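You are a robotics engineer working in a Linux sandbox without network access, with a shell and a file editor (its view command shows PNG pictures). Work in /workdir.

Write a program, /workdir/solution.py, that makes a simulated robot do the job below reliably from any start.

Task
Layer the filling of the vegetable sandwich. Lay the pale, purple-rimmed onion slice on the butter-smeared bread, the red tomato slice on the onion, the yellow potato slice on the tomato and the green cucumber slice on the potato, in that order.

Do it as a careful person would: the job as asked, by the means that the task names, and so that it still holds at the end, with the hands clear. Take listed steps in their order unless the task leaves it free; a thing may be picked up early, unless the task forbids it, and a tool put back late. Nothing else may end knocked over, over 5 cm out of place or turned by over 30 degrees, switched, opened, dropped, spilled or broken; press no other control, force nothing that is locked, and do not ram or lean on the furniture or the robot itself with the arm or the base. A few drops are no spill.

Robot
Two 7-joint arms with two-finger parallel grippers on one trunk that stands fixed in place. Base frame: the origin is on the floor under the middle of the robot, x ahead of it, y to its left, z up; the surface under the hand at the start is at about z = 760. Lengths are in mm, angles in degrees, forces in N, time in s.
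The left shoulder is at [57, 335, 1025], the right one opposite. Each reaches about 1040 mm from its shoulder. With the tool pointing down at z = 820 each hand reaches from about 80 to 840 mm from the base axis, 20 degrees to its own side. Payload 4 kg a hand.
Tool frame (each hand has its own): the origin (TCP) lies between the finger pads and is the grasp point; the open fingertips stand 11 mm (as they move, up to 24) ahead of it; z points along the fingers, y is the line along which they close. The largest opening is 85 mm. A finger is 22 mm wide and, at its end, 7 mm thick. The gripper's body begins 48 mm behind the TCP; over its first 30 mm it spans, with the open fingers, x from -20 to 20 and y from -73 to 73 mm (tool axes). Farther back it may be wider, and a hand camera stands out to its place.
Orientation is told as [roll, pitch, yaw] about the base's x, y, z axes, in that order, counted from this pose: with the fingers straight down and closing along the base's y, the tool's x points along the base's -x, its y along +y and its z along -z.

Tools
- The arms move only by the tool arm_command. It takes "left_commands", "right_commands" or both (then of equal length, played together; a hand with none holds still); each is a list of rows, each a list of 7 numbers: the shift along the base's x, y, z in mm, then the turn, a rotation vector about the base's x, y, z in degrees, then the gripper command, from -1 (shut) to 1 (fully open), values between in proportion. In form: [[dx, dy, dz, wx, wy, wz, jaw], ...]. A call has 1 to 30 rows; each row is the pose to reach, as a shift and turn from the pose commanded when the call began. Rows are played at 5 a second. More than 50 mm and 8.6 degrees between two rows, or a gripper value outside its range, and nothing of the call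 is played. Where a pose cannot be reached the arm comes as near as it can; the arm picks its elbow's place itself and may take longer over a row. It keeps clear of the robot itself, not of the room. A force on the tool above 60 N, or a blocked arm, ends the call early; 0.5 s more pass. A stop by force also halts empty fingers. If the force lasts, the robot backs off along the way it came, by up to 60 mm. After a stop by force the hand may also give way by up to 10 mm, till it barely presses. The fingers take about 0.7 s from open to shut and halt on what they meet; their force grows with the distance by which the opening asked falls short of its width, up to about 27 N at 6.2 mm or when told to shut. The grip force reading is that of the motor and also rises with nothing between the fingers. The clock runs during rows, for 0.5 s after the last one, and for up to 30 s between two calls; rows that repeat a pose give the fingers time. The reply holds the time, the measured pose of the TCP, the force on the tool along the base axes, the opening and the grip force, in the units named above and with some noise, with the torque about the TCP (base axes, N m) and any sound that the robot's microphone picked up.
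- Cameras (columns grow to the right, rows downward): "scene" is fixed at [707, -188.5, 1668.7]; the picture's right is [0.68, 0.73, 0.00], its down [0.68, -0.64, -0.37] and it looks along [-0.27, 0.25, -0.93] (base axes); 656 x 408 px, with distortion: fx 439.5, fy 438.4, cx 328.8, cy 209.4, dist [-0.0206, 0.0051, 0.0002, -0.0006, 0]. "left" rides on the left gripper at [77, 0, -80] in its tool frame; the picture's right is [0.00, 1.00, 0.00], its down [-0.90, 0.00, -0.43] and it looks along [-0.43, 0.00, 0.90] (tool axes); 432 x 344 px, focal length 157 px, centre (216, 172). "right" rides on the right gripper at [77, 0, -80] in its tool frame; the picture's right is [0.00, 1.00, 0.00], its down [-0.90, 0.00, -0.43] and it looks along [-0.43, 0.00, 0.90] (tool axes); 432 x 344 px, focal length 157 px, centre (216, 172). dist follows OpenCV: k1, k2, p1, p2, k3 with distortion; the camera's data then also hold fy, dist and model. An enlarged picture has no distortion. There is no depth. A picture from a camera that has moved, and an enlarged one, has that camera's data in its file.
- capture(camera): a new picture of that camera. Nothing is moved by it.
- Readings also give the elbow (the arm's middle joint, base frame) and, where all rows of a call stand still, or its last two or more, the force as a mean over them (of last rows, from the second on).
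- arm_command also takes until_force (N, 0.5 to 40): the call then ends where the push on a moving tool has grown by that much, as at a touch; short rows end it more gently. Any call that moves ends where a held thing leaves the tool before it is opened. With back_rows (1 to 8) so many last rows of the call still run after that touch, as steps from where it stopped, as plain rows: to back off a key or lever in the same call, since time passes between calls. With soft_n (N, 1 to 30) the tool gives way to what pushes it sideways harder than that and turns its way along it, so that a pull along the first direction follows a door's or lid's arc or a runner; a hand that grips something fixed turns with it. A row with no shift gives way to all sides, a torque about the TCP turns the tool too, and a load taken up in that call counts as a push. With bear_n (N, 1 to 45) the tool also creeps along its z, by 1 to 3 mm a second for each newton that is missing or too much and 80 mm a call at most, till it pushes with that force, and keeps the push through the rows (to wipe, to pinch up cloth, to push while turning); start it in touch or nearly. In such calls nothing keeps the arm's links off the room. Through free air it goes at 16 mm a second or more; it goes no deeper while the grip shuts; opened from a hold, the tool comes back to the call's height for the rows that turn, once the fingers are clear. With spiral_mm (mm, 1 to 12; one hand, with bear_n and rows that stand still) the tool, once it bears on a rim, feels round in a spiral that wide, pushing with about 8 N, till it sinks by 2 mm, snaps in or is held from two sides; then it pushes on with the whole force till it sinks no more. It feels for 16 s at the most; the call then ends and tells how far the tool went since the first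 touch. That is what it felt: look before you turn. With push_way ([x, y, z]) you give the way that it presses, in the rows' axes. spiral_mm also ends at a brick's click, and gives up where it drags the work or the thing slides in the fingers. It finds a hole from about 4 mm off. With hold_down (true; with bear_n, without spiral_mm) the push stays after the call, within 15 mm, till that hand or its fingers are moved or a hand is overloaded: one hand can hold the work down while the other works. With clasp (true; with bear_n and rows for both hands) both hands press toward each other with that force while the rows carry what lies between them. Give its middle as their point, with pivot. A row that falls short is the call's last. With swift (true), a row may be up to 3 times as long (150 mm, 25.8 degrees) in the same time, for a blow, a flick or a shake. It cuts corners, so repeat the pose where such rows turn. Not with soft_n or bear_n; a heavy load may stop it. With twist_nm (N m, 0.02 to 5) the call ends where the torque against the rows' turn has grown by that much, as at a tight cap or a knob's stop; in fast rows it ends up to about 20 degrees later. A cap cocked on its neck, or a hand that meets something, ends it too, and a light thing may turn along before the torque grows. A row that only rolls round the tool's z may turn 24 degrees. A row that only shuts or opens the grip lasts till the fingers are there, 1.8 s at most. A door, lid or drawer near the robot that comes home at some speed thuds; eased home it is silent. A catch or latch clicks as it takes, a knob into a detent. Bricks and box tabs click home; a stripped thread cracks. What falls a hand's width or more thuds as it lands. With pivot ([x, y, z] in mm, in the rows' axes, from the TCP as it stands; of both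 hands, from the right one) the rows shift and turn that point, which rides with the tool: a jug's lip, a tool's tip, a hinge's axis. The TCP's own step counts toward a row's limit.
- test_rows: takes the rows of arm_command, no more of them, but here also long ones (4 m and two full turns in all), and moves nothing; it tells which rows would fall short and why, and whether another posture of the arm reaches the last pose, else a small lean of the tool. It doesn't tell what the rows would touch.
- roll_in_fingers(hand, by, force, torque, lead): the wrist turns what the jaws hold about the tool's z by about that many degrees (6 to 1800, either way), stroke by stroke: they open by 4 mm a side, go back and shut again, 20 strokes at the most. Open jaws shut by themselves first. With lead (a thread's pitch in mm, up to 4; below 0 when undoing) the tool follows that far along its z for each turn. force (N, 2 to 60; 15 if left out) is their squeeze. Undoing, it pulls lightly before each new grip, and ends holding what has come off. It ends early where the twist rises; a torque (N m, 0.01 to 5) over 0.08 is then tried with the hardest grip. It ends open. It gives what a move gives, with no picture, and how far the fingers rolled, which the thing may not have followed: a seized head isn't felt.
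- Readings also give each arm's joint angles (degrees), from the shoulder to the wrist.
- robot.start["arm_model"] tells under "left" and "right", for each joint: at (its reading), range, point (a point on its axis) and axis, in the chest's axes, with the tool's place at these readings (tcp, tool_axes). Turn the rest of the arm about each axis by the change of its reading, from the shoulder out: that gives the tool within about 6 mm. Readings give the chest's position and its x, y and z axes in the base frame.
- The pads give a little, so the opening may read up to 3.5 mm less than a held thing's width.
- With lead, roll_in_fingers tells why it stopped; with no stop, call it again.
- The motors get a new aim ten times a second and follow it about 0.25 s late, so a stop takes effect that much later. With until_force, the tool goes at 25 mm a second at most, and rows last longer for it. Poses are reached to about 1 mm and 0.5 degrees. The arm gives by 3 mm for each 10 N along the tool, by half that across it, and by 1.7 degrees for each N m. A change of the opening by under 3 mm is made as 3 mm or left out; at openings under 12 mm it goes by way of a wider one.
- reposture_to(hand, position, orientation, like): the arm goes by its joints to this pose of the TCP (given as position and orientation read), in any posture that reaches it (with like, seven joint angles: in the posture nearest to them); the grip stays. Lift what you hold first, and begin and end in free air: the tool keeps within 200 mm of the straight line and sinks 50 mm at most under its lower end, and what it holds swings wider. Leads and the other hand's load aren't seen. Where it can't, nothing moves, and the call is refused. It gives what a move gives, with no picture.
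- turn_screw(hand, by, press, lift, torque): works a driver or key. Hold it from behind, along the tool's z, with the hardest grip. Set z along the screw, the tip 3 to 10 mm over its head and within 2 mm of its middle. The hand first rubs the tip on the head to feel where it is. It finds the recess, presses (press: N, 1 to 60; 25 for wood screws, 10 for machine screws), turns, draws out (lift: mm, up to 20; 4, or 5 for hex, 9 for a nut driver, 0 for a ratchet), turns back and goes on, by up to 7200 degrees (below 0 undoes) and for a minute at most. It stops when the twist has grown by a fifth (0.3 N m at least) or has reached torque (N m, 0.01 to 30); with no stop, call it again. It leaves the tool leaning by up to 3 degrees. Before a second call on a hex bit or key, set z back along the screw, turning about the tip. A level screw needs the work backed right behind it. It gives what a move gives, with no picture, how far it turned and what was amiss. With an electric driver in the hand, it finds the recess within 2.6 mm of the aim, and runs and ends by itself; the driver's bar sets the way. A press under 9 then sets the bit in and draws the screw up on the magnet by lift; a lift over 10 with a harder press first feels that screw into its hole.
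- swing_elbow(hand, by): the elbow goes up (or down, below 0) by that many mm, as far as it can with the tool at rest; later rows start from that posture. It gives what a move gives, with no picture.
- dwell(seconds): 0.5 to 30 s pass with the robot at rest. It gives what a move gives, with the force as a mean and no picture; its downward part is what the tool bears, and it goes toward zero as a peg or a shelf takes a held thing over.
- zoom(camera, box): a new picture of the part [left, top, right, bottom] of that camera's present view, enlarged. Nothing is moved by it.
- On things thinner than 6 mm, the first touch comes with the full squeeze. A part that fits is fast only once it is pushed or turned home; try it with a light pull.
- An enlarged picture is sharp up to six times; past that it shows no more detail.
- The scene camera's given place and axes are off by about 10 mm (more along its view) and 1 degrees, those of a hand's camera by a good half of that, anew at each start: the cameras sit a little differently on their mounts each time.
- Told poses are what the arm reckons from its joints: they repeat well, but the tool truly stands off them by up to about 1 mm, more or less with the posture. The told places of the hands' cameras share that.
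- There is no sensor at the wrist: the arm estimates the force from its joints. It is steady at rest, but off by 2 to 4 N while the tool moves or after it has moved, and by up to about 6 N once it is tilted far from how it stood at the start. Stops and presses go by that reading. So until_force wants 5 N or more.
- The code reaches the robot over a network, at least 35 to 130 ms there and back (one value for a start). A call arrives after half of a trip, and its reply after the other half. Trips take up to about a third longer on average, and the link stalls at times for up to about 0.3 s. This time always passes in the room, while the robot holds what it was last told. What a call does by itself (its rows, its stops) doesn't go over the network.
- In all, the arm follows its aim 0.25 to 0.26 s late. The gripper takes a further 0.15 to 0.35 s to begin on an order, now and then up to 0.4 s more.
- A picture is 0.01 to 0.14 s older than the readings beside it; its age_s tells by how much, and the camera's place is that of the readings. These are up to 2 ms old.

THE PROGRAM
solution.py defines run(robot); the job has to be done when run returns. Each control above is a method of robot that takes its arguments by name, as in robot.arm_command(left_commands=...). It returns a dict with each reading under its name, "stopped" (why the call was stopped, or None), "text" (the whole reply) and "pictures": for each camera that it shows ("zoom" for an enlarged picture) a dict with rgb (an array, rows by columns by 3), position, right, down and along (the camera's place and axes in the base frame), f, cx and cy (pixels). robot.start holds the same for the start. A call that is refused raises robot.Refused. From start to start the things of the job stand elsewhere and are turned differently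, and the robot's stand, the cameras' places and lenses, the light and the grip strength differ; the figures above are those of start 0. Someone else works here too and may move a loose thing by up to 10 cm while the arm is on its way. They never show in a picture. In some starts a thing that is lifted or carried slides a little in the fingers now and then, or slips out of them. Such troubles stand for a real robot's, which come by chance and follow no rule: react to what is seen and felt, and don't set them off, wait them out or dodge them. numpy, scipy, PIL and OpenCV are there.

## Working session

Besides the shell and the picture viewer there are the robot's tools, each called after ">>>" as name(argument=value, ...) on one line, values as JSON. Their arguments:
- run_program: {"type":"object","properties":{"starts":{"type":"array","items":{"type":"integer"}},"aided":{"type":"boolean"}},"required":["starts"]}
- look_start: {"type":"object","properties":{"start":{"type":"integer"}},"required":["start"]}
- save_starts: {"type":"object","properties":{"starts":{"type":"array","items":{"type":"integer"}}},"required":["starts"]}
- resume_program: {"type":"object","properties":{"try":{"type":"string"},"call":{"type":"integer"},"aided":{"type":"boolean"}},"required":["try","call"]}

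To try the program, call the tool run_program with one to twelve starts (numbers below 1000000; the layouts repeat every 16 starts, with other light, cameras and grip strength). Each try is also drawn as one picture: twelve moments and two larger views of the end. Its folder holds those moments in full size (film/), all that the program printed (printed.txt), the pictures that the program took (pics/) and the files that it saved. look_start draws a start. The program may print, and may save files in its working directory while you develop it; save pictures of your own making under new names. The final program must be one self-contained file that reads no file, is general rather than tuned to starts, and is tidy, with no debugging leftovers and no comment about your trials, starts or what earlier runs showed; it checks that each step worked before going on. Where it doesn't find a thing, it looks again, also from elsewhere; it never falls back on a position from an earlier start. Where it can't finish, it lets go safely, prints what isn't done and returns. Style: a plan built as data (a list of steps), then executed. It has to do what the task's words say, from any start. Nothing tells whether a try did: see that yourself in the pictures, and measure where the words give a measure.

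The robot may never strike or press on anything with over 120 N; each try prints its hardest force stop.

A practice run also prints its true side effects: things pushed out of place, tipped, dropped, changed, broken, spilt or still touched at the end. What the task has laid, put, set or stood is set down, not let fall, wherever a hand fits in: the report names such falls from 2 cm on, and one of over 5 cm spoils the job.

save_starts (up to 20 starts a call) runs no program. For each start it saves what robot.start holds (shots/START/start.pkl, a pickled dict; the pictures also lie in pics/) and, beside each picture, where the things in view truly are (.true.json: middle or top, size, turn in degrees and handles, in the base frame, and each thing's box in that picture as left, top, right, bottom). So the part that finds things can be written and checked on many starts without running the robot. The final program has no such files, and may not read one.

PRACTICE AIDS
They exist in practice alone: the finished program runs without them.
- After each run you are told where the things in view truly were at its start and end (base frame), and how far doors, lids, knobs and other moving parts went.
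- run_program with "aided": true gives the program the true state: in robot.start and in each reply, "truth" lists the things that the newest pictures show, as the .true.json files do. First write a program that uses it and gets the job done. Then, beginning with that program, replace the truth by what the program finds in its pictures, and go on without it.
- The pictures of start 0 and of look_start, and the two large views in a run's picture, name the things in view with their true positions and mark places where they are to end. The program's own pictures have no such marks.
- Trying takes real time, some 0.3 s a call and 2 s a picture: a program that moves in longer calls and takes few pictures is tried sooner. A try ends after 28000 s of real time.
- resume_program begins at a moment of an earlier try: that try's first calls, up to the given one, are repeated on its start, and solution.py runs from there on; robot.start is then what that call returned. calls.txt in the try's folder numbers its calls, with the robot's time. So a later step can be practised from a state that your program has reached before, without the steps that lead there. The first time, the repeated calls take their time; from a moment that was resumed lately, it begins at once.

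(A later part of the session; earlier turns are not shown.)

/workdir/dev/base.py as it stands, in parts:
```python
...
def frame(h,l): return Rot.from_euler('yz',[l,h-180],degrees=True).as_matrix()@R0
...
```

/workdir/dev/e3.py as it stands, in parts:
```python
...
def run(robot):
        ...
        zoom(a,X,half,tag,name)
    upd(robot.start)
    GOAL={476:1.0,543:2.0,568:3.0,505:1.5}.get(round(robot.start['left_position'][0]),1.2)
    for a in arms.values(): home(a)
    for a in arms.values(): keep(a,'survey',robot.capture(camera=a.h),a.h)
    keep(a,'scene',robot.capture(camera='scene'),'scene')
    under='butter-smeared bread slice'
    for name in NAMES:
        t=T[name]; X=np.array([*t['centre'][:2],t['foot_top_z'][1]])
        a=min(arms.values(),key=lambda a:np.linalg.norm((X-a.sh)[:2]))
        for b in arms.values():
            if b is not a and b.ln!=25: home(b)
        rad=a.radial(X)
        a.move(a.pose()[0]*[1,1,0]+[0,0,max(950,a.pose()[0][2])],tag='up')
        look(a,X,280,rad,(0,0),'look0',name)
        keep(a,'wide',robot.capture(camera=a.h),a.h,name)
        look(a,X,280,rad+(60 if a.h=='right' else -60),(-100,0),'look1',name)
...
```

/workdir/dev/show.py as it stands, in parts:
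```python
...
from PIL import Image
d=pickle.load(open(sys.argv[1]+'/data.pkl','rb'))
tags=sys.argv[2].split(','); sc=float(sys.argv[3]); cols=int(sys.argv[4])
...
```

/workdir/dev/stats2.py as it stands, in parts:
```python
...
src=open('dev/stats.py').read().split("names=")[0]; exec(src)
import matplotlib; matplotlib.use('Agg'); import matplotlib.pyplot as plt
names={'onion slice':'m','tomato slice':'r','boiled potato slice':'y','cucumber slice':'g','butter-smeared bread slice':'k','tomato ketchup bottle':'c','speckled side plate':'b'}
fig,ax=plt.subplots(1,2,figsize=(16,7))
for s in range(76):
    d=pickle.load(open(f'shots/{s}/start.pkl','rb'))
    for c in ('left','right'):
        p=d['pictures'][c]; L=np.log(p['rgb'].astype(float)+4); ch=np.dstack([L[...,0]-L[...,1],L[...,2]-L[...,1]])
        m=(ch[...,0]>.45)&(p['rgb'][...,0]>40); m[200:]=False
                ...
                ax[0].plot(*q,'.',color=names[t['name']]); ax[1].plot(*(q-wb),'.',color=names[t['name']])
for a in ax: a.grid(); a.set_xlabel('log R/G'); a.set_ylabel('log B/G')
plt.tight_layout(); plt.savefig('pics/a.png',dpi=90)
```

View /workdir/pics/a.png

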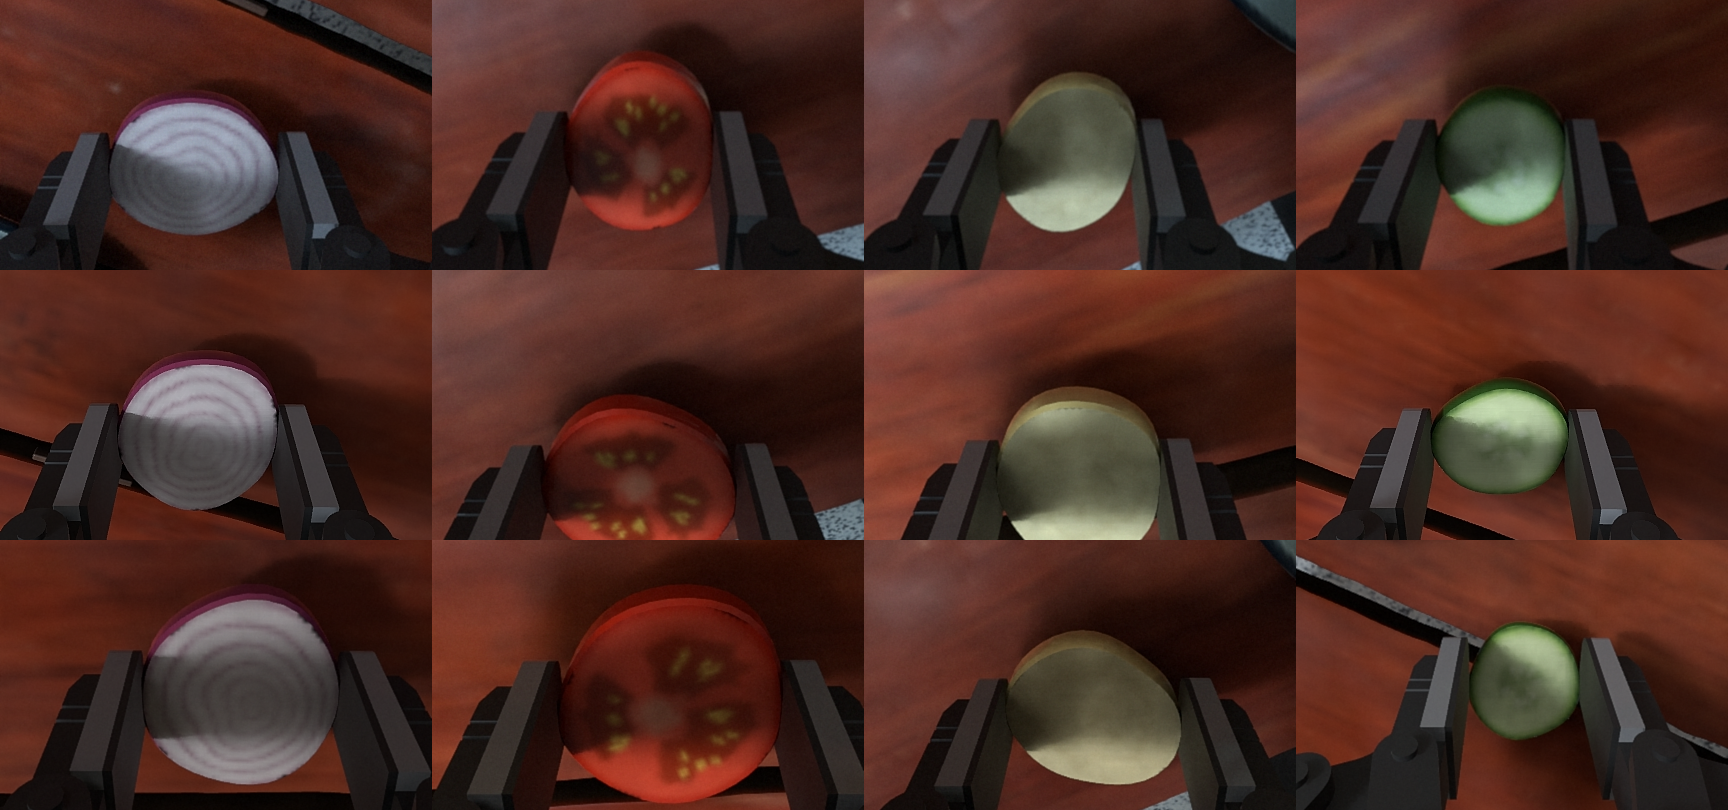

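```bash
cd /workdir; python3 - <<'E'
s=open('dev/stats2.py').read()
s=s.replace("import matplotlib; matplotlib.use('Agg'); import matplotlib.pyplot as plt","""
COL=dict(m=(255,0,255),r=(255,0,0),y=(200,180,0),g=(0,160,0),k=(0,0,0),c=(0,200,200),b=(0,0,255),brown=(140,80,20),grey=(150,150,150))
class Ax:
    def __init__(s):
        s.im=np.full((440,800,3),255,'u1')
        for k in np.arange(-.4,2.1,.2): cv2.line(s.im,s.xy(k,-1),s.xy(k,1),(220,220,220)); cv2.putText(s.im,'%.1f'%k,s.xy(k,-.68),0,.35,(0,0,0))
        for k in np.arange(-.6,.5,.2): cv2.line(s.im,s.xy(-1,k),s.xy(3,k),(220,220,220)); cv2.putText(s.im,'%.1f'%k,s.xy(-.44,k),0,.35,(0,0,0))
    def xy(s,a,b): return int((a+.45)*400),int((.4-b)*400)
    def plot(s,a,b,m,color): cv2.circle(s.im,s.xy(a,b),2,COL[color],-1)
""")
s=s.replace("fig,ax=plt.subplots(1,2,figsize=(16,7))","ax=[Ax(),Ax()]")
s=s[:s.index("for a in ax: a.grid")]+"Image.fromarray(np.hstack([a.im for a in ax])).save('pics/b.png')\n"
open('dev/stats2.py','w').write(s)
E
python3 dev/stats2.py
```

```text
(no output)
```

View /workdir/pics/b.png

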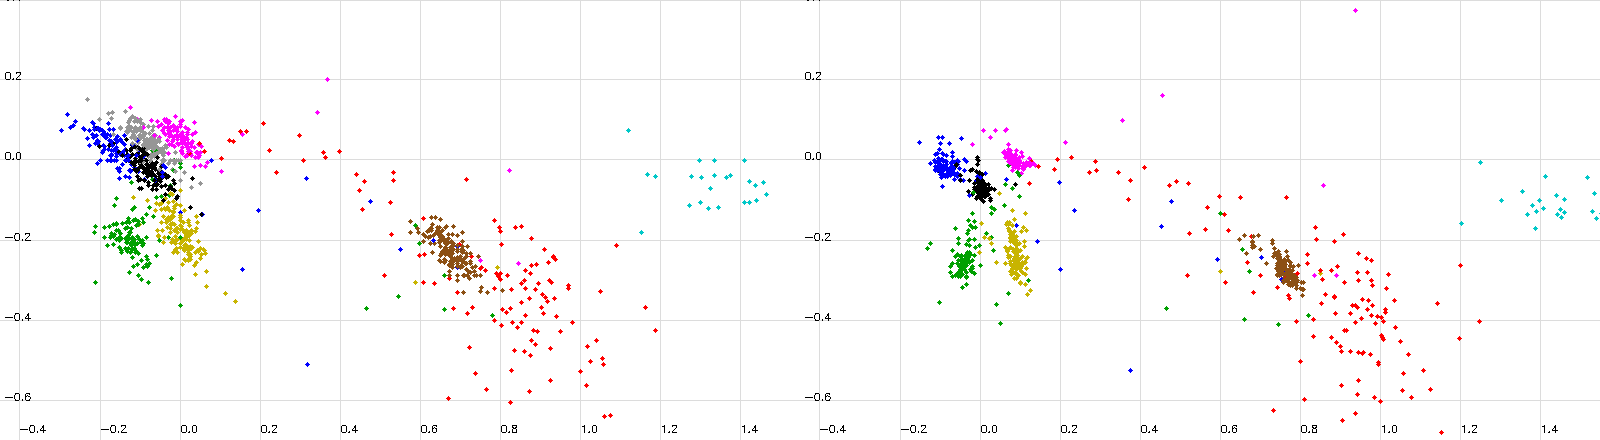

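```bash
cd /workdir; mkdir -p src; cat > src/a_head.py <<'E'
"""Layer the filling of a vegetable sandwich: onion, tomato, potato, cucumber on buttered bread.

Lengths are in mm, angles in degrees, forces in N; places are in the robot's base frame.
"""
from collections import namedtuple

import cv2
import numpy as np
from scipy import ndimage
from scipy.optimize import least_squares
from scipy.spatial.transform import Rotation

# radius and oval: mean and swing of the outline; tint: log(R/G), log(B/G) of the cut face.
Kind = namedtuple("Kind", "radius oval thickness tint spread")
SLICES = {
    "onion": Kind(22.8, 1.0, 7.0, (0.09, 0.0), (0.05, 0.05)),
    "tomato": Kind(24.3, 1.0, 8.0, (0.92, -0.33), (0.2, 0.18)),
    "potato": Kind(21.3, 2.4, 8.0, (0.09, -0.24), (0.05, 0.09)),
    "cucumber": Kind(18.3, 0.5, 6.0, (-0.05, -0.26), (0.05, 0.1)),
}
TABLE_Z = 760.0
UP = np.array([0.0, 0.0, 1.0])

E
cat > src/b_see.py <<'E'

# ---------------------------------------------------------------- pictures

def log_colour(rgb):
    """Brightness and two tints per pixel; the tints hardly change in shadow."""
    r, g, b = np.moveaxis(np.log(rgb.astype(np.float32) + 4), -1, 0)
    return np.dstack([(r + g + b) / 3, r - g, b - g])


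class Camera:
    """One camera's colour cast, and how it sits off its told place."""

    def __init__(self, picture):
        colour = log_colour(picture["rgb"]).reshape(-1, 3)
        grey = (np.abs(colour[:, 1:]).max(1) < 0.35) & (colour[:, 0] > 4.15) & (colour[:, 0] < 5.4)
        self.cast = np.zeros(3, np.float32)
        if grey.sum() > 500:
            self.cast[1:] = np.median(colour[grey, 1:], 0)
        self.mount = np.zeros(6)


class View:
    """A picture together with the geometry of the camera that took it."""

    def __init__(self, picture, camera):
        self.picture, self.camera = picture, camera
        self.colour = log_colour(picture["rgb"]) - camera.cast
        self.told_axes = np.array([picture[k] for k in ("right", "down", "along")], float).T

    @property
    def origin(self):
        return np.asarray(self.picture["position"]) + self.told_axes @ self.camera.mount[:3]

    def project(self, points):
        p = self.picture
        axes = self.told_axes @ Rotation.from_rotvec(self.camera.mount[3:], degrees=True).as_matrix()
        local = (points - self.origin) @ axes
        depth = np.maximum(local[..., 2], 1.0)
        x, y = np.clip(local[..., 0] / depth, -3, 3), np.clip(local[..., 1] / depth, -3, 3)
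        if p.get("dist") is not None:
            k1, k2, p1, p2, k3 = p["dist"]
            r2 = x * x + y * y
            gain = 1 + r2 * (k1 + r2 * (k2 + r2 * k3))
            x, y = (x * gain + 2 * p1 * x * y + p2 * (r2 + 2 * x * x),
                    y * gain + p1 * (r2 + 2 * y * y) + 2 * p2 * x * y)
        return np.stack([p["cx"] + p["f"] * x, p["cy"] + p.get("fy", p["f"]) * y], -1)

    def sample(self, points):
        """The colours at a 2-D array of points, and which of them are in the picture."""
        uv = (self.project(points) - 0.5).astype(np.float32)
        rows, columns = self.colour.shape[:2]
        inside = (uv >= 0).all(-1) & (uv[..., 0] <= columns - 1) & (uv[..., 1] <= rows - 1)
        return cv2.remap(self.colour, uv, None, cv2.INTER_LINEAR, borderMode=cv2.BORDER_REPLICATE), inside


def level_grid(centre, half, step):
    """Points of a level square; rows run along y, columns along x."""
    ticks = np.arange(-round(half / step), round(half / step) + 1) * step
    x, y = np.meshgrid(centre[0] + ticks, centre[1] + ticks)
    return np.dstack([x, y, np.full_like(x, centre[2])])


def disc(radius):
    ticks = np.arange(-int(radius), int(radius) + 1)
    return (np.hypot(*np.meshgrid(ticks, ticks)) <= radius).astype(np.uint8)


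def disc_mean(image, radius):
    kernel = disc(radius).astype(np.float32)
    return cv2.filter2D(image.astype(np.float32), -1, kernel / kernel.sum())


def peaks(score, spacing, least, count):
    """Indices of the best local maxima, best first."""
    found = np.argwhere((score >= ndimage.maximum_filter(score, spacing)) & (score > least))
    return [tuple(i) for i in sorted(found, key=lambda i: -score[tuple(i)])[:count]]


# ---------------------------------------------------------------- slices

ANGLES = np.linspace(0, 2 * np.pi, 72, endpoint=False)
RAYS = np.stack([np.cos(ANGLES), np.sin(ANGLES), 0 * ANGLES], -1)
HARMONICS = np.stack([np.ones_like(ANGLES)] + [f(n * ANGLES) for n in (1, 2, 3, 4) for f in (np.cos, np.sin)], -1)
EDGE_WEIGHTS = np.array([0.8, 1.3, 1.3], np.float32)

# centre: middle of the top face; rim: its edge, from the centre; support: share of the edge seen.
Outline = namedtuple("Outline", "centre rim support tint")


def tint_misfit(name, tint):
    kind = SLICES[name]
    return np.linalg.norm((tint - np.float32(kind.tint)) / np.float32(kind.spread), axis=-1)


def likeness(name, tint):
    """From 0 to 1. Glare bleaches a cut face, so paler shades of its tint count for a part."""
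    kind = SLICES[name]
    own = np.float32(kind.tint)
    white = np.float32([0.08, 0.0])
    scores = []
    for share, weight in ((1.0, 1.0), (0.7, 0.8), (0.45, 0.65), (0.25, 0.55), (0.1, 0.5), (0.0, 0.4)):
        spread = 0.05 + (np.float32(kind.spread) - 0.05) * share
        misfit = (tint - white - (own - white) * share) / spread
        scores.append(weight * np.exp(-0.25 * (misfit ** 2).sum(-1)))
    return np.max(scores, 0)


def wall_shift(view, centre, thickness):
    """How far a slice's lower edge shows beside its upper one, in the plane of its top."""
    sight = view.origin - centre
    return sight * [1, 1, 0] * thickness / (sight[2] + thickness)


def round_things(view, name, centre, half, step, count=1):
    """Places within a level square where the picture shows a slice's outline: (score, centre, radii)."""
    kind = SLICES[name]
    margin = int((kind.radius + kind.oval + 14) / step)
    points = level_grid(centre, half + margin * step, step)
    colour, inside = view.sample(points)
    smooth = cv2.GaussianBlur(colour * EDGE_WEIGHTS, (0, 0), 0.9)
    gy, gx = np.gradient(smooth, axis=(0, 1))
    size = len(points) - 2 * margin
    core = np.s_[margin:margin + size, margin:margin + size]
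    wall = wall_shift(view, centre, kind.thickness) if half < 150 else np.zeros(3)
    chosen = slice(None, None, 3)
    edges = []
    for c, s, _ in RAYS[chosen][:12]:
        edge = np.linalg.norm(gx * c + gy * s, axis=-1) - 0.7 * np.linalg.norm(gy * c - gx * s, axis=-1)
        edge = cv2.dilate(np.maximum(edge, 0) * inside, disc(max(1.5, 1.2 / step)))
        edges.append(cv2.GaussianBlur(edge / (edge + 0.05), (0, 0), 0.8))

    def seen_at(k, offset):
        j, i = margin + np.clip(np.round(offset[:2] / step).astype(int), -margin, margin)
        return edges[k % 12][i:i + size, j:j + size]

    shapes = [kind.radius + kind.oval * np.cos(2 * (ANGLES - a)) for a in np.radians(np.arange(0, 180, 22.5))]
    scores = np.zeros((len(shapes), size, size), np.float32)
    for score, radii in zip(scores, shapes):
        total = 0.0
        for k, (ray, radius) in enumerate(zip(RAYS[chosen], radii[chosen])):
            score += seen_at(k, ray * radius)
            total += 1
            if ray @ wall > 1.5:
                score += 0.6 * seen_at(k, ray * radius + wall)
                total += 0.6
        score /= total
    face = disc_mean(likeness(name, cv2.blur(colour, (3, 3))[..., 1:]) * inside, 0.85 * kind.radius / step)
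    best = scores.max(0) * np.sqrt(np.maximum(face[core], 0))
    return [(float(best[i]), points[core][i], shapes[scores[(slice(None), *i)].argmax()])
            for i in peaks(best, int(30 / step), 0.2, count)]


def trace(view, name, centre, radii):
    """Draw a rough outline onto the edge of the slice's top face."""
    kind = SLICES[name]
    offsets = np.arange(-6, 14, 0.2)
    prior = np.diag([0.3, 0.0, 0.0, 0.3, 0.3, 1.5, 1.5, 3.0, 3.0])
    nominal = np.eye(9)[0] * kind.radius
    for reach in (2.0, 1.5, 1.0, 0.8):
        colour, inside = view.sample(centre + RAYS[:, None] * (radii[:, None] + offsets)[..., None])
        slope = ndimage.gaussian_filter1d(colour * EDGE_WEIGHTS, 2.0, axis=1, order=1)
        edge = np.linalg.norm(slope, axis=-1) * inside
        edge = ndimage.gaussian_filter1d(edge / (edge + 0.03), 0.7, axis=0, mode="wrap")
        walls = np.maximum(RAYS @ wall_shift(view, centre, kind.thickness), 0)
        lower = np.array([np.interp(offsets + w, offsets, e) for w, e in zip(walls, edge)])
        picks = ((edge + 0.7 * lower) * np.exp(-0.125 * (offsets / reach) ** 2)).argmax(1)
        strength = edge[np.arange(len(picks)), picks]
        found, weight = radii + offsets[picks], strength
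        for _ in range(4):
            terms = np.linalg.solve(HARMONICS.T * weight @ HARMONICS + prior + 1e-3 * np.eye(9),
                                    HARMONICS.T * weight @ found + prior @ nominal)
            error = found - HARMONICS @ terms
            weight = strength / (1 + (error / 0.5) ** 2)
        centre = centre + [terms[1], terms[2], 0]
        terms[1:3] = 0
        radii = HARMONICS @ terms
    face, _ = view.sample(centre + RAYS[:, None] * np.outer(radii, np.linspace(0.3, 0.85, 12))[..., None])
    support = np.mean((np.abs(error) < 0.9) & (strength > 0.2))
    return Outline(centre, RAYS * radii[:, None], support, np.median(face[..., 1:], (0, 1)))


def find_slice(view, name, near, half):
    """The slice's outline within half of near, taken at the height of near; None if it isn't there."""
    for _, centre, radii in round_things(view, name, near, half, 0.8):
        outline = trace(view, name, centre, radii)
        size = np.linalg.norm(outline.rim, axis=1).mean() / SLICES[name].radius
        if outline.support > 0.55 and 0.87 < size < 1.13 and likeness(name, outline.tint) > 0.2:
            return outline
    return None


def width_along(rim, direction):
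    return float(np.ptp(rim @ direction))

E
cat > dev/lib.py <<'E'
import glob,pickle,json,time,sys
for f in sorted(glob.glob('/workdir/src/[a-y]_*.py')): exec(compile(open(f).read(),f,'exec'))
from PIL import Image
def tile(v,c,half=38,n=150,rims=()):
    g=level_grid(c,half,2*half/n); uv=(v.project(g)-.5).astype('f4')
    im=cv2.remap(v.picture['rgb'],uv,None,cv2.INTER_LINEAR)[:n,:n].copy()
    for P,col in rims:
        for p in P: 
            j,i=((p[:2]-c[:2]+half)*n/(2*half)).round().astype(int)
            if 0<=i<n and 0<=j<n: im[i,j]=col
    return im
def sheet(ims,cols,out='/workdir/pics/a.png'):
    ims=list(ims)
    while len(ims)%cols: ims.append(ims[0]*0)
    Image.fromarray(np.vstack([np.hstack(ims[i:i+cols]) for i in range(0,len(ims),cols)])).save(out)
E
cat > dev/t1.py <<'E'
exec(open('/workdir/dev/lib.py').read())
N={'onion slice':'onion','tomato slice':'tomato','boiled potato slice':'potato','cucumber slice':'cucumber'}
ims=[]
for r in sys.argv[1:]:
    s=int(r.split('start')[1]); st=pickle.load(open(f'shots/{s}/start.pkl','rb'))
    cams={h:Camera(st['pictures'][h]) for h in ('left','right')}
    for e in pickle.load(open(r+'/data.pkl','rb')):
        if e['name'] in N and e['tag'] in('look0','look1','pre','held','stack0','stack1'):
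            t=e['truth'][e['name']]; n=N[e['name']]; X=np.array([*t['centre'][:2],t['foot_top_z'][1]])
            v=View(e['pic'],cams[e['hand']]); t0=time.time()
            c=round_things(v,n,X,20,.8)
            if not c: print('NONE',s,n,e['tag']); ims.append(tile(v,X)); continue
            o=trace(v,n,*c[0][1:]); W=[width_along(o.rim,d) for d in RAYS[:36]]
            im=tile(v,o.centre,rims=[(o.centre+o.rim,(0,255,255))]); ims.append(im)
            cv2.putText(im,'%.2f %.2f %.1f-%.1f'%(c[0][0],o.support,min(W),max(W)),(2,10),0,.36,(255,255,0))
            cv2.putText(im,'%.2f %.2f'%tuple(o.tint),(2,146),0,.36,(255,255,0))
sheet(ims,12)
E
python3 dev/t1.py runs/006_start0 runs/007_start1 runs/007_start3
```

```text
NONE 0 tomato stack0
NONE 0 tomato stack1
```

View /workdir/pics/a.png

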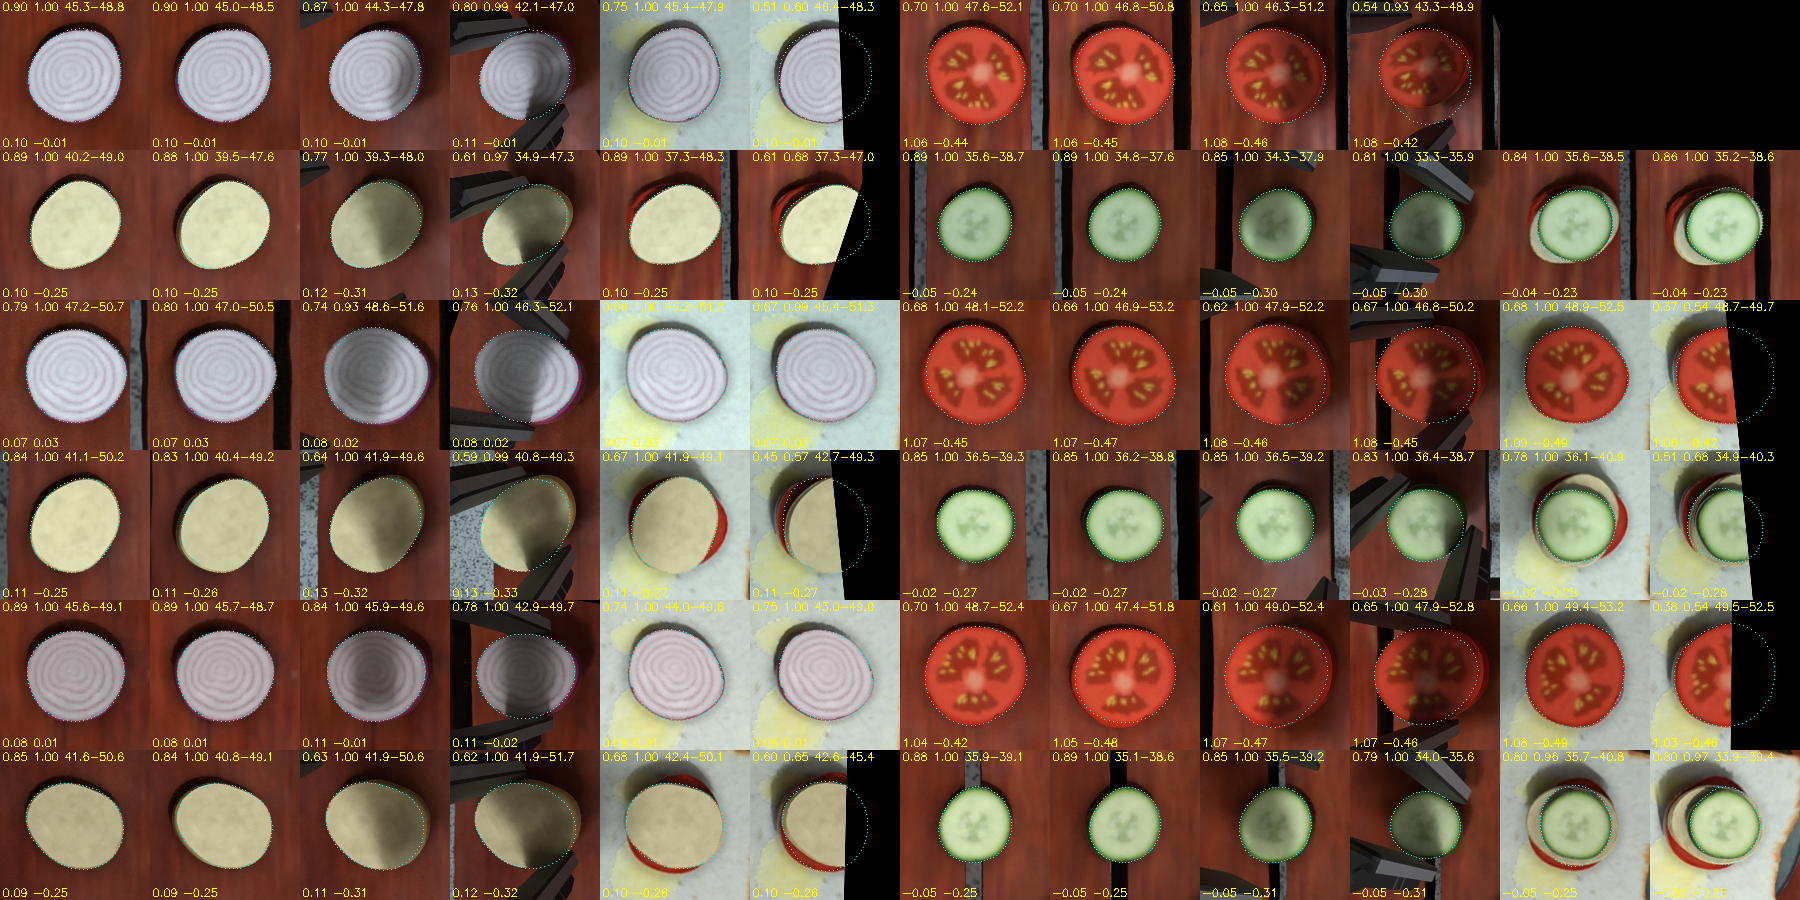

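```bash
cd /workdir; python3 - <<'E'
s=open('src/a_head.py').read()
s=s.replace('Kind(22.8, 1.0, 7.0','Kind(23.5, 1.0, 7.0').replace('Kind(24.3, 1.0, 8.0, (0.92, -0.33), (0.2, 0.18))','Kind(24.9, 1.0, 8.0, (1.0, -0.4), (0.2, 0.18))')
s=s.replace('Kind(21.3, 2.4, 8.0, (0.09, -0.24), (0.05, 0.09))','Kind(22.4, 2.3, 8.0, (0.1, -0.26), (0.05, 0.09))').replace('Kind(18.3, 0.5, 6.0, (-0.05, -0.26)','Kind(18.6, 0.6, 6.0, (-0.04, -0.26)')
open('src/a_head.py','w').write(s)
s=open('src/b_see.py').read()
s=s.replace('''def tint_misfit(name, tint):
    kind = SLICES[name]
    return np.linalg.norm((tint - np.float32(kind.tint)) / np.float32(kind.spread), axis=-1)


''','')
s=s.replace('''    shapes = [kind.radius + kind.oval * np.cos(2 * (ANGLES - a)) for a in np.radians(np.arange(0, 180, 22.5))]
''','''    turns = np.radians(np.arange(0, 180, 22.5))
    shapes = [kind.radius + kind.oval * np.cos(2 * (ANGLES - turn)) for turn in turns]
    if step > 1.5:
        shapes = [np.full_like(ANGLES, kind.radius)]
''')
s=s.replace('''        slope = ndimage.gaussian_filter1d(colour * EDGE_WEIGHTS, 2.0, axis=1, order=1)
        edge = np.linalg.norm(slope, axis=-1) * inside
        edge = ndimage.gaussian_filter1d(edge / (edge + 0.03), 0.7, axis=0, mode="wrap")
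        walls = np.maximum(RAYS @ wall_shift(view, centre, kind.thickness), 0)
        lower = np.array([np.interp(offsets + w, offsets, e) for w, e in zip(walls, edge)])
        picks = ((edge + 0.7 * lower) * np.exp(-0.125 * (offsets / reach) ** 2)).argmax(1)
        strength = edge[np.arange(len(picks)), picks]
''','''        colour = ndimage.gaussian_filter1d(colour * EDGE_WEIGHTS, 0.3, axis=0, mode="wrap")
        slope = ndimage.gaussian_filter1d(colour, 2.0, axis=1, order=1)
        edge = np.linalg.norm(slope, axis=-1) * inside
        edge = edge / (edge + 0.025)
        departure = np.linalg.norm(colour - colour[:, offsets < -3.5].mean(1, keepdims=True), axis=-1)
        leaving = ndimage.gaussian_filter1d(departure, 2.0, axis=1, order=1) > 0
        upper = ndimage.gaussian_filter1d(edge * np.where(leaving, 1.0, 0.4), 0.7, axis=0, mode="wrap")
        walls = np.maximum(RAYS @ wall_shift(view, centre, kind.thickness), 0)
        lower = np.array([np.interp(offsets + w, offsets, e) for w, e in zip(walls, edge)])
        picks = ((upper + 0.6 * lower) * np.exp(-0.125 * (offsets / reach) ** 2)).argmax(1)
        strength = upper[np.arange(len(picks)), picks]
''')
s=s[:s.index('def find_slice')]+'''def find_slice(view, name, near, half, heights=()):
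    """The slice's outline within half of near, at its height or one of the others; None if it isn't there."""
    origin, candidates = view.origin, []
    for height in (near[2], *heights):
        centre = origin + (near - origin) * (height - origin[2]) / (near[2] - origin[2])
        candidates += round_things(view, name, centre, half, 0.8 if half < 40 else 1.2)
    for _, centre, radii in sorted(candidates, key=lambda c: -c[0]):
        outline = trace(view, name, centre, radii)
        size = np.linalg.norm(outline.rim, axis=1).mean() / SLICES[name].radius
        if outline.support > 0.7 and 0.87 < size < 1.13 and likeness(name, outline.tint) > 0.2:
            return outline
    return None


def width_along(rim, direction):
    return float(np.ptp(rim @ direction))


def gradient_of(views, outlines, centre):
    """A slice's rise per mm along x and y, from how its outline changes between views."""
    slants = np.array([(v.origin - centre) * [1, 1, 0] / (v.origin - centre)[2] for v in views])
    radii = np.array([np.linalg.norm(o.rim, axis=1) for o in outlines])
    rim = RAYS[:, :2] * radii.mean(0)[:, None]
    effect = np.vstack([-(RAYS @ slant)[:, None] * rim for slant in slants - slants.mean(0)])
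    return np.linalg.lstsq(effect, (radii - radii.mean(0)).ravel(), rcond=None)[0]


# ---------------------------------------------------------------- bread

def bread_parts(colour):
    """Masks of crumb, butter and crust."""
    red, blue = colour[..., 1], colour[..., 2]
    pale = (red > -0.055) & (red < 0.13) & (colour[..., 0] > 3.5)
    return pale & (blue < -0.02) & (blue >= -0.15), pale & (blue < -0.15), (red > 0.13) & (blue < -0.55 * red - 0.08)


def bread_leads(view, centre, half, step=3.0):
    """Places that look like bread with butter in its middle: (score, place)."""
    points = level_grid(centre, half, step)
    colour, inside = view.sample(points)
    crumb, butter, _ = (mask & inside for mask in bread_parts(colour))
    butter_share = disc_mean(butter, 30 / step)
    score = (disc_mean(crumb | butter, 45 / step) * np.clip(disc_mean(crumb, 45 / step) / 0.5, 0, 1)
             * np.clip(butter_share / 0.12, 0, 1) * np.clip((0.9 - butter_share) / 0.3, 0, 1))
    score = cv2.GaussianBlur(score, (0, 0), 8 / step)
    return [(float(score[i]), points[i]) for i in peaks(score, int(100 / step), 0.25, 3)]


def find_bread(view, near, half, step=0.8):
    """The middle of the butter-smeared face within half of near, at the height of near; or None."""
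    points = level_grid(near, half + 75, step)
    colour, inside = view.sample(points)
    crumb, butter, crust = (mask & inside for mask in bread_parts(cv2.GaussianBlur(colour, (0, 0), 1.0)))
    face = ndimage.binary_fill_holes(crumb | butter)
    face = cv2.morphologyEx(face.astype(np.uint8), cv2.MORPH_OPEN, disc(7 / step))
    labels, count = ndimage.label(face)
    for label in range(1, count + 1):
        region = labels == label
        if not 6000 < region.sum() * step ** 2 < 14000:
            continue
        border = region & ~ndimage.binary_erosion(region)
        crusted = cv2.dilate(crust.astype(np.uint8), disc(5 / step))[border].mean()
        if crusted > 0.4 and 0.03 < butter[region].mean() < 0.5:
            return points[region].mean(0)
    return None


def match_smear(model, centre, view, near, half, step=0.4):
    """Where, at the height of near, view shows the smear that the model view shows round centre; or None."""
    def smear(source, middle, size):
        yellow = source.sample(level_grid(middle, size, step))[0][..., 2]
        yellow = np.clip(yellow, -0.45, 0.0)
        return cv2.GaussianBlur(yellow, (0, 0), 1.5) - cv2.GaussianBlur(yellow, (0, 0), 12)

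    score = cv2.matchTemplate(smear(view, near, 28 + half), smear(model, centre, 28), cv2.TM_CCOEFF_NORMED)
    _, best, _, (j, i) = cv2.minMaxLoc(score)
    if best < 0.55 or min(i, j) == 0 or max(i, j) == len(score) - 1:
        return None
    fine = [0.5 * (a - c) / (a - 2 * b + c) for a, b, c in (score[i, j - 1:j + 2], score[i - 1:i + 2, j])]
    return near + np.append((np.array([j, i]) + fine - (len(score) - 1) / 2) * step, 0)


# ---------------------------------------------------------------- several views

def triangulate(views, places):
    """The point nearest to the lines of sight through places, and its largest distance from one."""
    rays = [(p - v.origin) / np.linalg.norm(p - v.origin) for v, p in zip(views, places)]
    across = [np.eye(3) - np.outer(ray, ray) for ray in rays]
    point = np.linalg.solve(sum(across), sum(a @ p for a, p in zip(across, places)))
    return point, max(np.linalg.norm(a @ (point - p)) for a, p in zip(across, places))


def fit_mount(camera, views, places):
    """Correct a hand camera's mount so that its views of one point agree. Returns the point and the miss."""
    pixels = [v.project(p) for v, p in zip(views, places)]
    scales = [np.linalg.norm(p - v.origin) / v.picture["f"] for v, p in zip(views, places)]

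    def misses(unknowns):
        camera.mount = unknowns[:6]
        return np.concatenate([(v.project(unknowns[6:]) - uv) * s for v, uv, s in zip(views, pixels, scales)])

    def residuals(unknowns):
        return np.concatenate([misses(unknowns) / 0.35, unknowns[:3] / 4.0, unknowns[3:6] / 0.45])

    solution = least_squares(residuals, np.append(camera.mount, np.mean(places, 0))).x
    return solution[6:], np.abs(misses(solution)).max()


class HeightMap:
    """An upper bound on what stands on the table: space is free where a camera saw wood through it."""

    STEP, HALF, TALLEST = 4.0, 800.0, 215.0

    def __init__(self, views, fresh, table):
        self.table = table
        self.points = level_grid((600.0, 0.0, table), self.HALF, self.STEP)
        woods = [self.wood(view) for view in views]
        seen = np.any(woods, 0)
        labels, _ = ndimage.label(cv2.dilate(seen.astype(np.uint8), disc(3)))
        largest = seen & (labels == 1 + np.argmax(np.bincount(labels.ravel(), minlength=2)[1:]))
        self.top = np.zeros(seen.shape, np.uint8)
        if largest.any():
            cv2.fillConvexPoly(self.top, cv2.convexHull(cv2.findNonZero(largest.astype(np.uint8))), 1)
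        self.heights = np.full(seen.shape, self.TALLEST, np.float32)
        for view, wood in zip(views, woods):
            free = cv2.erode(wood, disc(1 if view.camera.mount.any() else 2)) & self.top
            origin = view.origin
            x, y = (origin[:2] - self.points[0, 0, :2]) / self.STEP
            for level in np.arange(0, min(self.TALLEST, origin[2] - table - 40), 6.0):
                gain = 1 - level / (origin[2] - table)
                warp = np.float32([[gain, 0, x * (1 - gain)], [0, gain, y * (1 - gain)]])
                clear = cv2.warpAffine(free, warp, free.shape, flags=cv2.INTER_NEAREST) > 0
                self.heights[clear] = np.minimum(self.heights[clear], level)
        self.heights *= cv2.erode(self.top, disc(4))
        if fresh is not None:
            self.add_newcomers(fresh)

    def wood(self, view):
        colour, inside = view.sample(self.points)
        red, blue = colour[..., 1], colour[..., 2]
        wood = inside & (red > 0.28) & (red < 1.2) & (blue < 0.05 - 0.2 * red) & (blue > -0.15 - 0.5 * red)
        wood = cv2.morphologyEx(wood.astype(np.uint8), cv2.MORPH_OPEN, disc(1))
        return cv2.morphologyEx(wood, cv2.MORPH_CLOSE, disc(2.3))

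    def add_newcomers(self, view):
        """Bright things that the newest view shows may have been put there since the others were taken."""
        colour, inside = view.sample(self.points)
        near = np.linalg.norm((self.points - view.origin)[..., :2], axis=-1) < 0.55 * (view.origin[2] - self.table)
        bright = cv2.morphologyEx((colour[..., 0] > 4.3).astype(np.uint8), cv2.MORPH_OPEN, disc(2.3))
        other = inside & near & (bright & self.top > 0) & (self.wood(view) == 0)
        self.heights[other] = np.maximum(self.heights[other], 10)

    def stamp(self, centre, radius, height):
        self.heights[np.linalg.norm((self.points - centre)[..., :2], axis=-1) < radius] = height

    def overlap(self, points, margin):
        """How deep each point lies in things grown sideways by margin; far below zero over bare table."""
        ticks = np.argwhere(disc(margin / self.STEP)) - int(margin / self.STEP)
        cells = np.round((points[:, 1::-1] - self.points[0, 0, 1::-1]) / self.STEP).astype(int)
        cells = np.clip(cells[:, None] + ticks, 0, len(self.heights) - 1)
        heights = self.heights[cells[..., 0], cells[..., 1]].max(1)
        return np.where(heights > 0, self.table + heights - points[:, 2], -1e3)

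'''
open('src/b_see.py','w').write(s)
E
cat > dev/t2.py <<'E'
exec(open('/workdir/dev/lib.py').read())
N={'onion slice':'onion','tomato slice':'tomato','boiled potato slice':'potato','cucumber slice':'cucumber','butter-smeared bread slice':'bread'}
from collections import Counter
C=Counter(); t0=time.time()
for s in range(int(sys.argv[1]),int(sys.argv[2])):
    st=pickle.load(open(f'shots/{s}/start.pkl','rb'))
    T={}
    for c in st['pictures']:
        for t in json.load(open(f'shots/{s}/pics/000_{c}.true.json'))['things']: T[t['name']]=t
    V={c:View(p,Camera(p)) for c,p in st['pictures'].items()}
    for tn,n in N.items():
        X=np.array(T[tn]['centre'],float); L=[]
        for c,v in V.items():
            f=bread_leads(v,np.array([600,0,790.]),750) if n=='bread' else round_things(v,n,np.array([600,0,767.]),750,2.2,3)
            L+=[(round(q[0],2),c[0],bool(np.linalg.norm((q[1]-X)[:2])<(55 if c=='scene' else 30)),q[1][:2].round().astype(int).tolist()) for q in f]
        L.sort(reverse=True); r=next((i for i,l in enumerate(L) if l[2]),-1); C[n,r]+=1
        if r!=0: print(s,n,r,L[:4])
print(sorted(C.items()),time.time()-t0)
E
python3 dev/t2.py 0 38 > /tmp/o1 & python3 dev/t2.py 38 76 > /tmp/o2; wait; cat /tmp/o1 /tmp/o2 | cut -c1-260
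```

```text
18 bread 1 [(1.0, 'l', False, [1302, -177]), (0.99, 'r', True, [462, -30]), (0.98, 's', True, [483, -51]), (0.98, 'l', True, [468, -21])]
25 tomato 1 [(0.74, 's', False, [585, -614]), (0.67, 'l', True, [607, 224]), (0.65, 's', False, [635, -614]), (0.63, 'r', False, [600, -616])]
[(('bread', 0), 37), (('bread', 1), 1), (('cucumber', 0), 38), (('onion', 0), 38), (('potato', 0), 38), (('tomato', 0), 37), (('tomato', 1), 1)] 276.2920756340027
41 bread 1 [(1.0, 'l', False, [1212, -60]), (0.99, 'r', True, [459, -24]), (0.99, 'l', False, [1335, -96]), (0.98, 's', True, [435, -18])]
62 tomato 1 [(0.73, 's', False, [622, -607]), (0.7, 'r', True, [598, 216]), (0.7, 'l', True, [598, 207]), (0.64, 's', False, [668, -607])]
63 tomato 1 [(0.64, 's', False, [776, -275]), (0.62, 's', True, [532, 288]), (0.61, 's', False, [571, -583]), (0.59, 'r', False, [516, -565])]
64 bread 1 [(1.0, 's', False, [141, -633]), (0.99, 'l', True, [456, -33]), (0.98, 's', True, [456, -36]), (0.98, 'r', True, [456, -36])]
73 tomato 1 [(0.69, 'r', False, [602, -629]), (0.66, 'l', True, [609, 229]), (0.64, 'r', False, [659, -634]), (0.63, 's', True, [620, 242])]
[(('bread', 0), 36), (('bread', 1), 2), (('cucumber', 0), 38), (('onion', 0), 38), (('potato', 0), 38), (('tomato', 0), 35), (('tomato', 1), 3)] 279.48200011253357
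```

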